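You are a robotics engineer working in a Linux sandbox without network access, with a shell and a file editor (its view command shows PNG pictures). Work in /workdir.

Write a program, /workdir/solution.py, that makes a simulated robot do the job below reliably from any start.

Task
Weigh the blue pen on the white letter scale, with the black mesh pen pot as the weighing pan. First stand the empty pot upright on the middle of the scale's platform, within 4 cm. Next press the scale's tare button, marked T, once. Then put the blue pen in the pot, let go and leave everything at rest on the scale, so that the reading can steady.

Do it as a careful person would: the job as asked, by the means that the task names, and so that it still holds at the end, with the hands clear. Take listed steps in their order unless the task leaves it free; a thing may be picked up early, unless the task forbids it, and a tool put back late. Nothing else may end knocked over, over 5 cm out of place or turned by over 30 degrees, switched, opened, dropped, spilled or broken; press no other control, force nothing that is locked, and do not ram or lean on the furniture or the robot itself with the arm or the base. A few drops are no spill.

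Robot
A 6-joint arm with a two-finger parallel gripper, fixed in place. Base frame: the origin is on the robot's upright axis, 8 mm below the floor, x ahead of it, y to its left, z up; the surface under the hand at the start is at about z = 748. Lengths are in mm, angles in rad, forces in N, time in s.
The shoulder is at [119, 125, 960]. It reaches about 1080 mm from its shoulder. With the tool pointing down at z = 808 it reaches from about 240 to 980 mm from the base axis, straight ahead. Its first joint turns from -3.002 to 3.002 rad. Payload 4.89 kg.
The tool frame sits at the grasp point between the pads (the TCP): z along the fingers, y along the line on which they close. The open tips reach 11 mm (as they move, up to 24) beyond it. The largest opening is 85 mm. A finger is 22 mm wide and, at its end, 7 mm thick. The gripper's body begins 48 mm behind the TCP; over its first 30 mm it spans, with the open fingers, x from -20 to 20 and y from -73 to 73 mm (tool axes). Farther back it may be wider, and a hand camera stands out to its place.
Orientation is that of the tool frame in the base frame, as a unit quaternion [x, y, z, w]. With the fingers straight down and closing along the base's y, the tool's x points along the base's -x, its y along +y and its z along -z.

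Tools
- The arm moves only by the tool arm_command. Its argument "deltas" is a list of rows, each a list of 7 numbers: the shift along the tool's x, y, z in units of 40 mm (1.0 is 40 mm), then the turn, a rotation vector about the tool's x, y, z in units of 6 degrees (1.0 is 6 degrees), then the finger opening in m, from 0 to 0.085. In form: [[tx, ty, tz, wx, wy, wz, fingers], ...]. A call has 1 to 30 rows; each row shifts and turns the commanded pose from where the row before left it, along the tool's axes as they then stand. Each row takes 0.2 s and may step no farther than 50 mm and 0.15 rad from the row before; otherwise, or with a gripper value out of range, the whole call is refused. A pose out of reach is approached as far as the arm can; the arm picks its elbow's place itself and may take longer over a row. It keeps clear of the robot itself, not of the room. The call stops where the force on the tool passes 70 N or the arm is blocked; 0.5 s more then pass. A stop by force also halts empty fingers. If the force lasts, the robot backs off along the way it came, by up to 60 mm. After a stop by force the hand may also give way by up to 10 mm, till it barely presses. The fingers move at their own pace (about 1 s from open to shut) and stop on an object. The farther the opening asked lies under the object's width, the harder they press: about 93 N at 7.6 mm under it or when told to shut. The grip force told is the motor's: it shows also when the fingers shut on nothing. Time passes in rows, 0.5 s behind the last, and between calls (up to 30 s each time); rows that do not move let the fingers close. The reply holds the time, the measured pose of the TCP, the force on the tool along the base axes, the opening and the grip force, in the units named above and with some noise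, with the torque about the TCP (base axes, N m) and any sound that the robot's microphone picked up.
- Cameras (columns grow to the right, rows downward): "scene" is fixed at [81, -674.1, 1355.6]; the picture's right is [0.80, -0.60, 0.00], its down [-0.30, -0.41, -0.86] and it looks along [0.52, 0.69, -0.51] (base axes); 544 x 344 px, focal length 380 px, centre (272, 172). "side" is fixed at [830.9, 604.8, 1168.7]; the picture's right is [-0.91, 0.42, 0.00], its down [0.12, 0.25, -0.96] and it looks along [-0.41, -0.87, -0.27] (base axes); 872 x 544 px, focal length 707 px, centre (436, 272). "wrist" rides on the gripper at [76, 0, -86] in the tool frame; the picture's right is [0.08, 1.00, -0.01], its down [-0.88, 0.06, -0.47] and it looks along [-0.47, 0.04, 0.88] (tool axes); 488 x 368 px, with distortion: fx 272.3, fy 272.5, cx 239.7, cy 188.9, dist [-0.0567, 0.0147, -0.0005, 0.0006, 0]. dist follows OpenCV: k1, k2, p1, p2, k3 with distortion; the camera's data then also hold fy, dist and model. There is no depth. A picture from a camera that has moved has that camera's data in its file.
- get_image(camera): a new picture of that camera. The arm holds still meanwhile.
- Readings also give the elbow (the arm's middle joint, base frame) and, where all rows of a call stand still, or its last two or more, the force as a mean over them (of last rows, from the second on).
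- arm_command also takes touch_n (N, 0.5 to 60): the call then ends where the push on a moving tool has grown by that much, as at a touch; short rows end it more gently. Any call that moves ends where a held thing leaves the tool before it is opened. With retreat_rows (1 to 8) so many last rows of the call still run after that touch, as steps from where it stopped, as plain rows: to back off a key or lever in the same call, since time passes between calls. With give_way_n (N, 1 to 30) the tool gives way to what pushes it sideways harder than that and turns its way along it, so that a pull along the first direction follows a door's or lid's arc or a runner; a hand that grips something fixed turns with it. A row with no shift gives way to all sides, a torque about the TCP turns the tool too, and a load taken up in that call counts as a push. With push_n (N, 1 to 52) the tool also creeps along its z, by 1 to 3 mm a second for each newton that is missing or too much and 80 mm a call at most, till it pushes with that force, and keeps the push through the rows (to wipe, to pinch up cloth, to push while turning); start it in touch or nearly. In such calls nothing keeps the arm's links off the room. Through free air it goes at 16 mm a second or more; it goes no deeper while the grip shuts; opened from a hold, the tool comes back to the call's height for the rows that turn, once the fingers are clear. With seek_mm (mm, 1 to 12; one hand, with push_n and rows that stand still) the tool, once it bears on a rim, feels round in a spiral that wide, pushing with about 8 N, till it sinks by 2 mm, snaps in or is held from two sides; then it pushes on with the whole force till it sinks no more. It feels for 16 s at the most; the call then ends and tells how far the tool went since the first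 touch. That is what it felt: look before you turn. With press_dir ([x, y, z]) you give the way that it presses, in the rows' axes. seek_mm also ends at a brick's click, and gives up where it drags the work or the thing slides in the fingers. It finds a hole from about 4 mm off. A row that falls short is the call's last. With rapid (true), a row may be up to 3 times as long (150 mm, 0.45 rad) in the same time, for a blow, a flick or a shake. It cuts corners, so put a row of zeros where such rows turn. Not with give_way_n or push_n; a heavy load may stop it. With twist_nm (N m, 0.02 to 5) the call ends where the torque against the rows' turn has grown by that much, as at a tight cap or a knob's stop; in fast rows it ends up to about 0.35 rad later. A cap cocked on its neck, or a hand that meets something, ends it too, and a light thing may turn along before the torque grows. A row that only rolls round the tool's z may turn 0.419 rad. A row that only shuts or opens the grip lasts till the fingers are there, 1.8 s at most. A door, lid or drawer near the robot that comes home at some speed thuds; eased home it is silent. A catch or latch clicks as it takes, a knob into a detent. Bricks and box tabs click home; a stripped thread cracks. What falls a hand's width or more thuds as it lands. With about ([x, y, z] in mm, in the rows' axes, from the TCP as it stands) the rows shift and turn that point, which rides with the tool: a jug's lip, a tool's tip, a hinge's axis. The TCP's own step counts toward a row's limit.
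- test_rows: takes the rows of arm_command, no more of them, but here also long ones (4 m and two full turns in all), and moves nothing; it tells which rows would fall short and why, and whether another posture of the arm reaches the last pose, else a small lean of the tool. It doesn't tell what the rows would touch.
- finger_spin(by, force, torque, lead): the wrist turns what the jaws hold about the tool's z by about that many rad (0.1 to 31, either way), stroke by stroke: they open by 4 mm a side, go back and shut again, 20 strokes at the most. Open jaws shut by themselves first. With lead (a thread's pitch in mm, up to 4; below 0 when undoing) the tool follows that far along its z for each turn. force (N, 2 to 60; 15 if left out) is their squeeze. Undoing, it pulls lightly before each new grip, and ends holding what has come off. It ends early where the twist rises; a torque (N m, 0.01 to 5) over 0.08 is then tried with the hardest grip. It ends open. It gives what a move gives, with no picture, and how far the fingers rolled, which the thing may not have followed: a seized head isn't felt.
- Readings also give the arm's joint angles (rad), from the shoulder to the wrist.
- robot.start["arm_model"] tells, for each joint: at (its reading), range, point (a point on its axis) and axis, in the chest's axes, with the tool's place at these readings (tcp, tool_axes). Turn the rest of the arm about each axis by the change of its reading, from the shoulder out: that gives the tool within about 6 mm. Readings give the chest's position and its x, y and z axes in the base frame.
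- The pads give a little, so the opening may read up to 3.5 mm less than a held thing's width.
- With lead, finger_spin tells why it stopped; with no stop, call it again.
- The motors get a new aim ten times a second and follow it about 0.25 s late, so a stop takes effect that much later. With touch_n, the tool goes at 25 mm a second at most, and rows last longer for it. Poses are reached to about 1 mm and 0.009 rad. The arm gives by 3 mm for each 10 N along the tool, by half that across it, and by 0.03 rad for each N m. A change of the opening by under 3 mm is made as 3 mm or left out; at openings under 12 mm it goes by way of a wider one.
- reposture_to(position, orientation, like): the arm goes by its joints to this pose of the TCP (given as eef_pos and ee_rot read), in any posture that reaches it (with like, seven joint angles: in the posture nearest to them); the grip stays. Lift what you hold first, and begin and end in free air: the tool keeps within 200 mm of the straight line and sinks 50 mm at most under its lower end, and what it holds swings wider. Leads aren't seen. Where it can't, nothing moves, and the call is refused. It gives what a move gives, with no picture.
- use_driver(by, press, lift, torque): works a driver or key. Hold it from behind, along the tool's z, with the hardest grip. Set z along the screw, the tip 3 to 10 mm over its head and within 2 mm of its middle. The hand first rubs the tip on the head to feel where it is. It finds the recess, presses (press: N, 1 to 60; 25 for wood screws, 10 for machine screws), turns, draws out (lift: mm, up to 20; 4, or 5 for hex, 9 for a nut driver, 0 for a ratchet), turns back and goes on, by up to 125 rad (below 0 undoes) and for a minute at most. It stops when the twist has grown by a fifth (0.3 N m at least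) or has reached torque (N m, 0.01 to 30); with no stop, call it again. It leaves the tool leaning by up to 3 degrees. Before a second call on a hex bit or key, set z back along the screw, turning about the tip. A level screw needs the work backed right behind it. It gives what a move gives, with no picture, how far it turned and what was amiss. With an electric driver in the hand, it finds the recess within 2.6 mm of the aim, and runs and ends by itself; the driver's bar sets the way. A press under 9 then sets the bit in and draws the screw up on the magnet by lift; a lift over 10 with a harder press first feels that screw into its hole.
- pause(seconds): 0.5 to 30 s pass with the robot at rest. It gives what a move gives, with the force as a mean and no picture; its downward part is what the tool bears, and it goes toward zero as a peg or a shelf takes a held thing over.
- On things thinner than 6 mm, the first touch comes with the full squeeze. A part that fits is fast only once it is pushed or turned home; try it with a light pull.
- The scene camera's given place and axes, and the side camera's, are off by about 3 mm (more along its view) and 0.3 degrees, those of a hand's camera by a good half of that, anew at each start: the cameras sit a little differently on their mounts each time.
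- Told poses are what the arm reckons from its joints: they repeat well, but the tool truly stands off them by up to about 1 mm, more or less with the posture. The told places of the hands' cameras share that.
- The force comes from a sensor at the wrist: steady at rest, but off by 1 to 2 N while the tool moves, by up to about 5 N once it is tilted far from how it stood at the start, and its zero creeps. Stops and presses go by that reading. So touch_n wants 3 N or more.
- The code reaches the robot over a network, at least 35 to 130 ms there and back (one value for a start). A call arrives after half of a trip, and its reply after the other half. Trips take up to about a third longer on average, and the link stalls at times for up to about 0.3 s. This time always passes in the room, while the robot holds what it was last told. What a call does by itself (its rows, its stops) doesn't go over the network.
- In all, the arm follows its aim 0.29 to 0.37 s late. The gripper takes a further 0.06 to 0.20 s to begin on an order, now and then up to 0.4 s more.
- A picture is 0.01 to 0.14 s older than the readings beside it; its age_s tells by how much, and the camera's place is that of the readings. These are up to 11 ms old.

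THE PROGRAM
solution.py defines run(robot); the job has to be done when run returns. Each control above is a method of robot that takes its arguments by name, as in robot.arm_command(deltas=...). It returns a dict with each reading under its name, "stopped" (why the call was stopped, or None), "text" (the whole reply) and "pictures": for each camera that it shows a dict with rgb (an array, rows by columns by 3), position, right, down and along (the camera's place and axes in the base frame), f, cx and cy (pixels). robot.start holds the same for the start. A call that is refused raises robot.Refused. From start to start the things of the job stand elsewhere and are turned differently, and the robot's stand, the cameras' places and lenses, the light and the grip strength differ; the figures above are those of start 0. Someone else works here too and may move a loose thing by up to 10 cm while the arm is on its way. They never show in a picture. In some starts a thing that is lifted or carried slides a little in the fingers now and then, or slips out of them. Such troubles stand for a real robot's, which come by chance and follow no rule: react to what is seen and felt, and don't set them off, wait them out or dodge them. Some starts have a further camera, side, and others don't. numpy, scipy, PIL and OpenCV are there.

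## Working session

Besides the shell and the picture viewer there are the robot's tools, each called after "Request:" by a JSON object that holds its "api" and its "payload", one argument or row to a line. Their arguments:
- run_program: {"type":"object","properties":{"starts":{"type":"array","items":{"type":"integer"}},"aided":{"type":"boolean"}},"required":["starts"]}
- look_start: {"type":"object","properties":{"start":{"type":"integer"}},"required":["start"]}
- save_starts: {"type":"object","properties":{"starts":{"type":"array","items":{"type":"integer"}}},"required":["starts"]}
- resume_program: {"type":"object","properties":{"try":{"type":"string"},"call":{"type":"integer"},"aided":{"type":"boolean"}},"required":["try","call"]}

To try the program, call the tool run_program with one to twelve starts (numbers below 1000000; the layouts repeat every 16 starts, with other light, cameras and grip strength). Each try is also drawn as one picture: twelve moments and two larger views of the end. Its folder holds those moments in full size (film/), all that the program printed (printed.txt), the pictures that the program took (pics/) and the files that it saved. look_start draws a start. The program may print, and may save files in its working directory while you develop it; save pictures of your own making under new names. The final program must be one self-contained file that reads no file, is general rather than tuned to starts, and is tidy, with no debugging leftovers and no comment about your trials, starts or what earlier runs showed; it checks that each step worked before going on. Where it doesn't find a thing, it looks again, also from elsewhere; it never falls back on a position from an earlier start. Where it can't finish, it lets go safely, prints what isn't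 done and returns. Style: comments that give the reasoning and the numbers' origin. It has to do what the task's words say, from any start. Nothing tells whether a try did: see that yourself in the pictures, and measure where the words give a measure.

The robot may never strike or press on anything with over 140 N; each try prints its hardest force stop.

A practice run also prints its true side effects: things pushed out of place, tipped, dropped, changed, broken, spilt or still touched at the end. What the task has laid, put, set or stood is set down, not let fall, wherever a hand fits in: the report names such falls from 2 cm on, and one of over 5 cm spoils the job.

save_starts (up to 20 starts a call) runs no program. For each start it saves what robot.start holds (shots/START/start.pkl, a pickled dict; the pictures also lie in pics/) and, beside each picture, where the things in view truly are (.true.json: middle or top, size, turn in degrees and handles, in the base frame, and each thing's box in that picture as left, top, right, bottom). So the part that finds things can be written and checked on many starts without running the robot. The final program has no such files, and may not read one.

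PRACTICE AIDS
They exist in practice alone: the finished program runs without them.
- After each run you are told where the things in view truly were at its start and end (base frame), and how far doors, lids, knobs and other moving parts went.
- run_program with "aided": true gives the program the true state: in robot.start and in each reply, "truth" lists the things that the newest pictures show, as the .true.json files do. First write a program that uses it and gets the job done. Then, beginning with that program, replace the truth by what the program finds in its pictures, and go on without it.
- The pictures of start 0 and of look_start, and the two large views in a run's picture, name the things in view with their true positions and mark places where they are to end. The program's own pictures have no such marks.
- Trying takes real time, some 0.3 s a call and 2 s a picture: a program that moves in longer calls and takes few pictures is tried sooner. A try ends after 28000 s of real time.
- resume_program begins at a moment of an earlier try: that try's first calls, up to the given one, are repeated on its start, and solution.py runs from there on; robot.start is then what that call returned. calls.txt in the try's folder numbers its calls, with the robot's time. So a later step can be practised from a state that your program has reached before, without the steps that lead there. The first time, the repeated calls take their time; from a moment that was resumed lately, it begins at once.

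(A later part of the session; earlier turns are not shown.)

View /tmp/a.png

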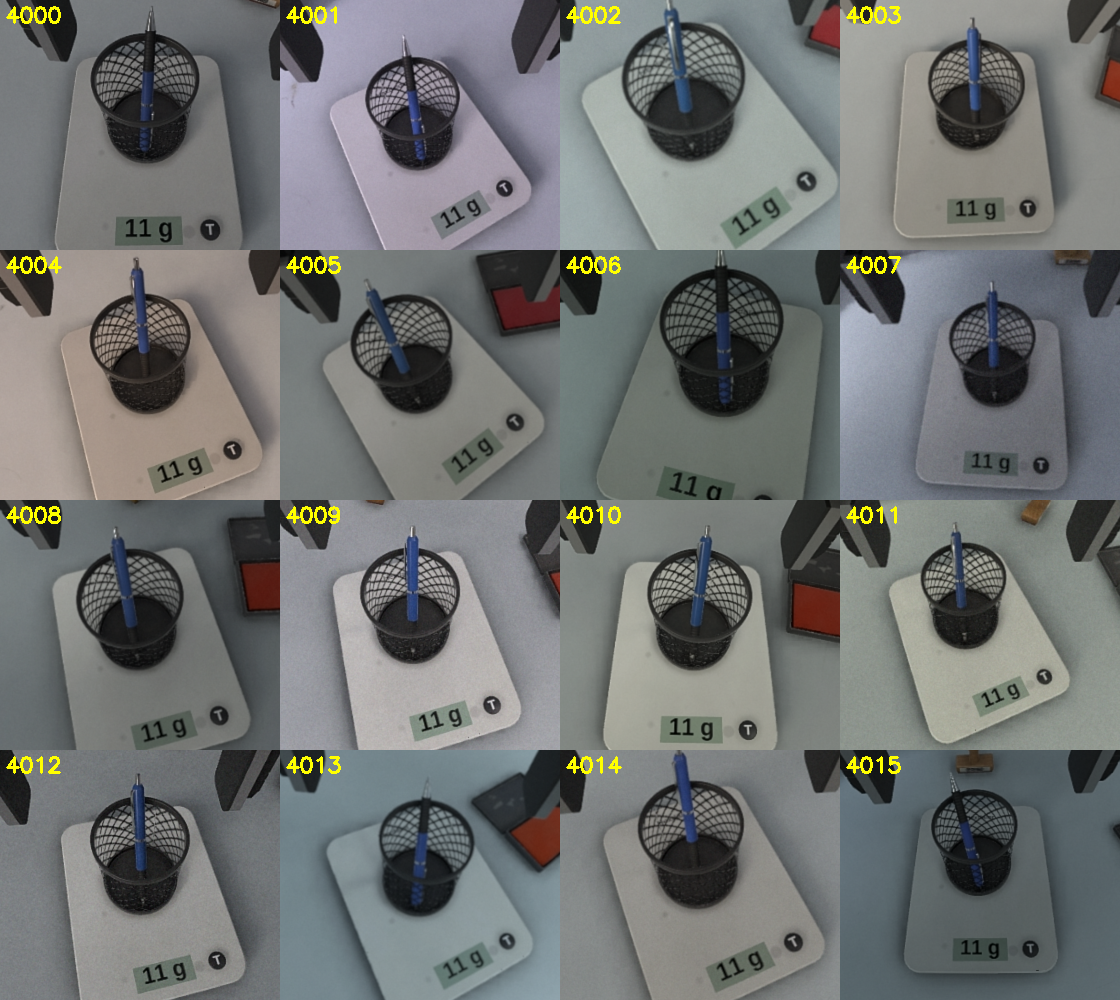

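View /workdir/runs/038_start4013/film.png

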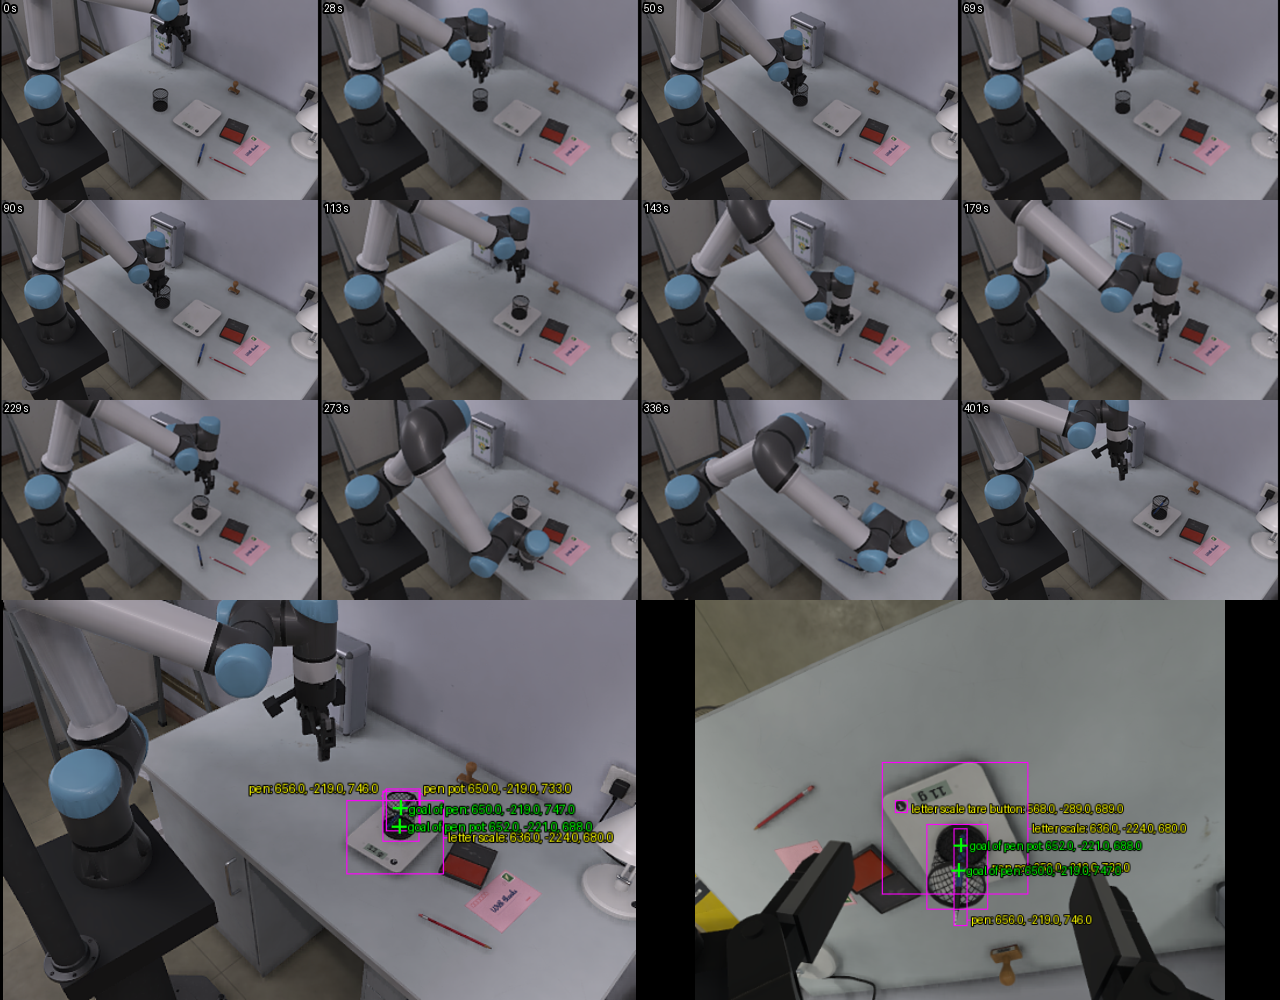

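View /workdir/runs/038_start4009/film.png

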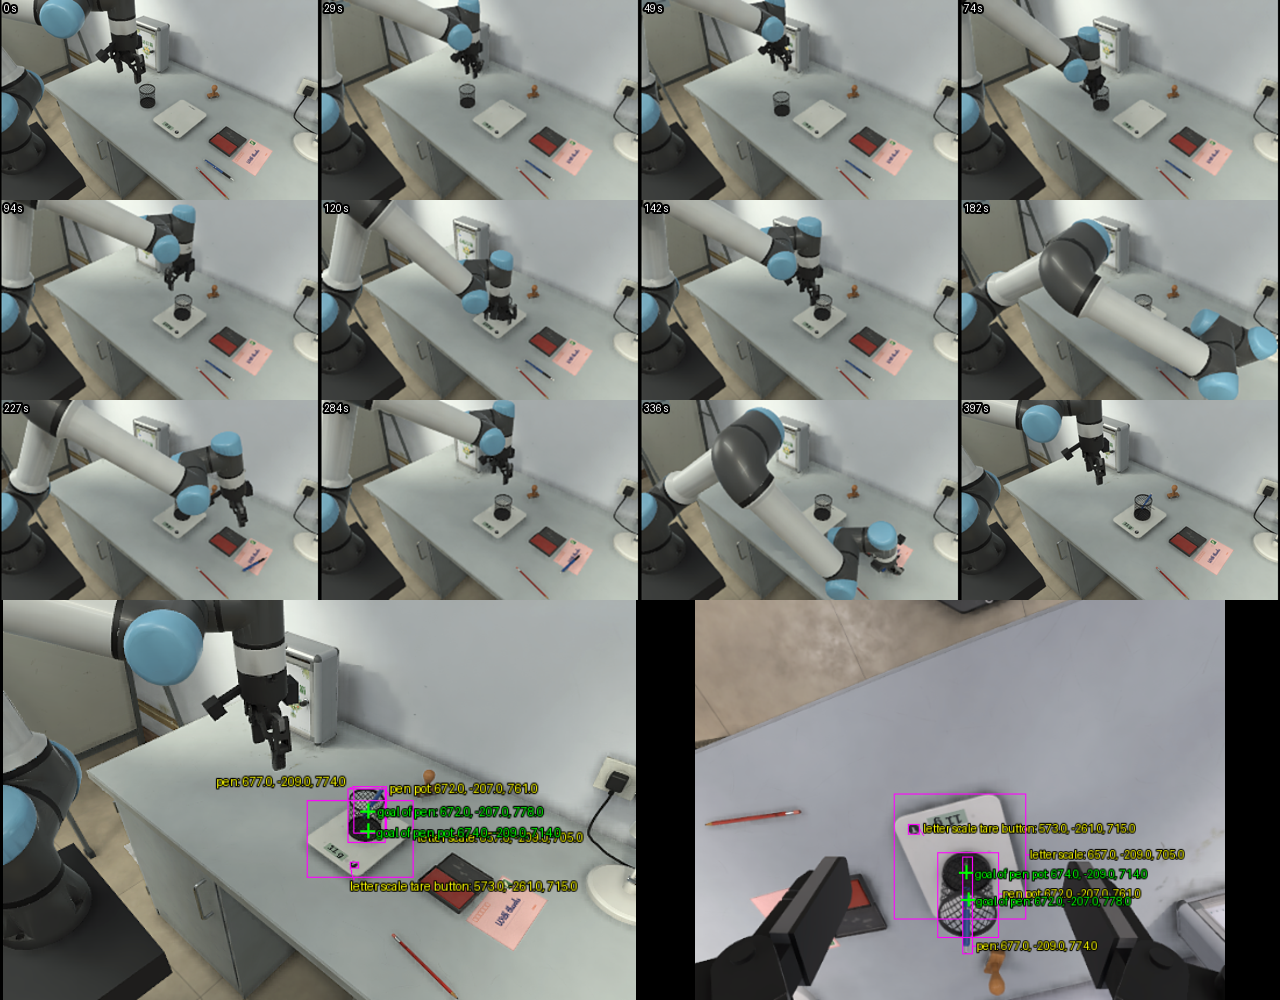

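View /workdir/runs/037_start4003/film.png

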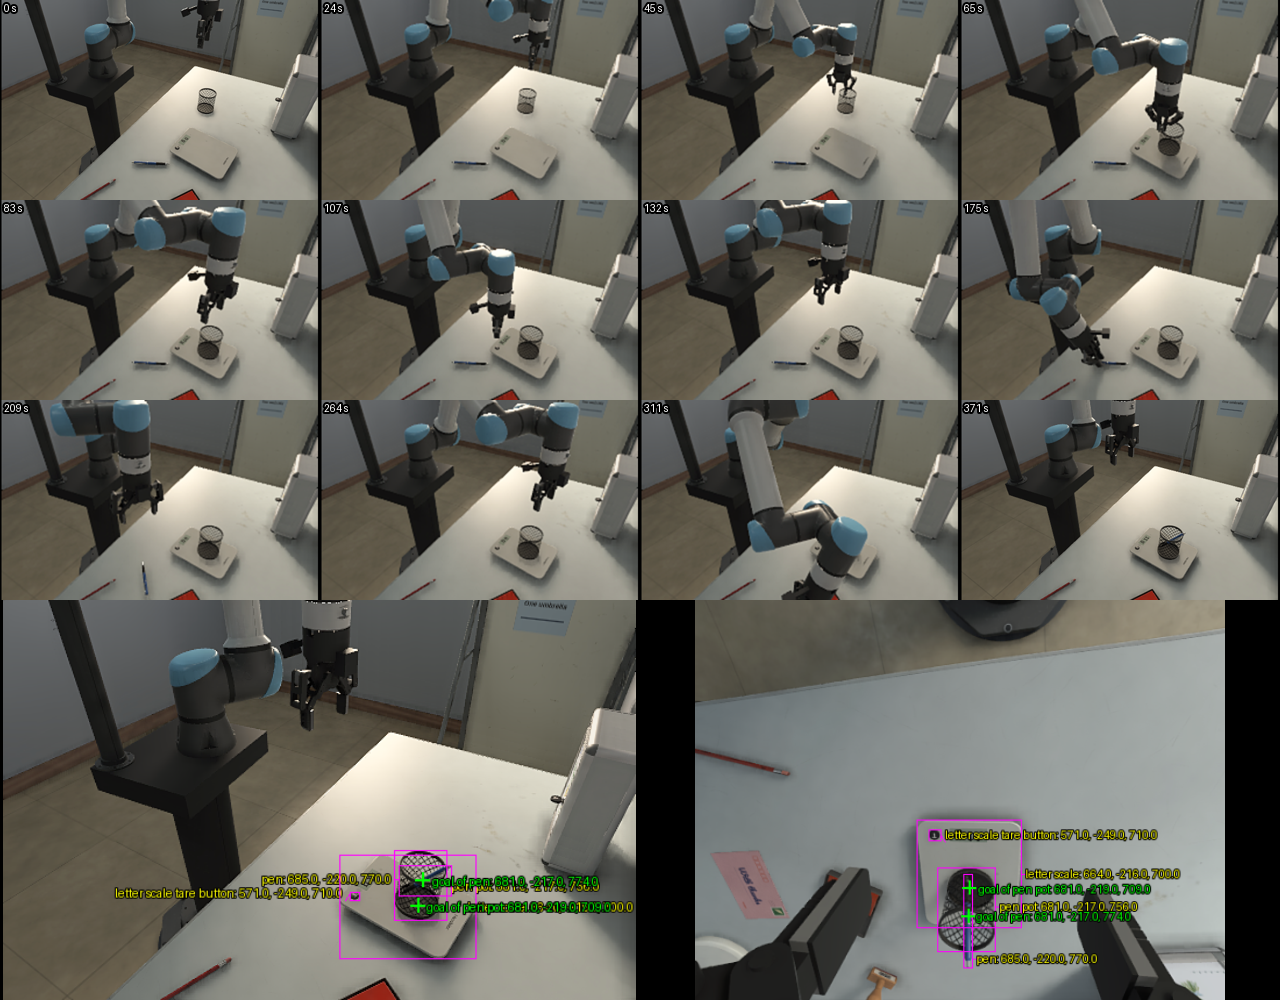

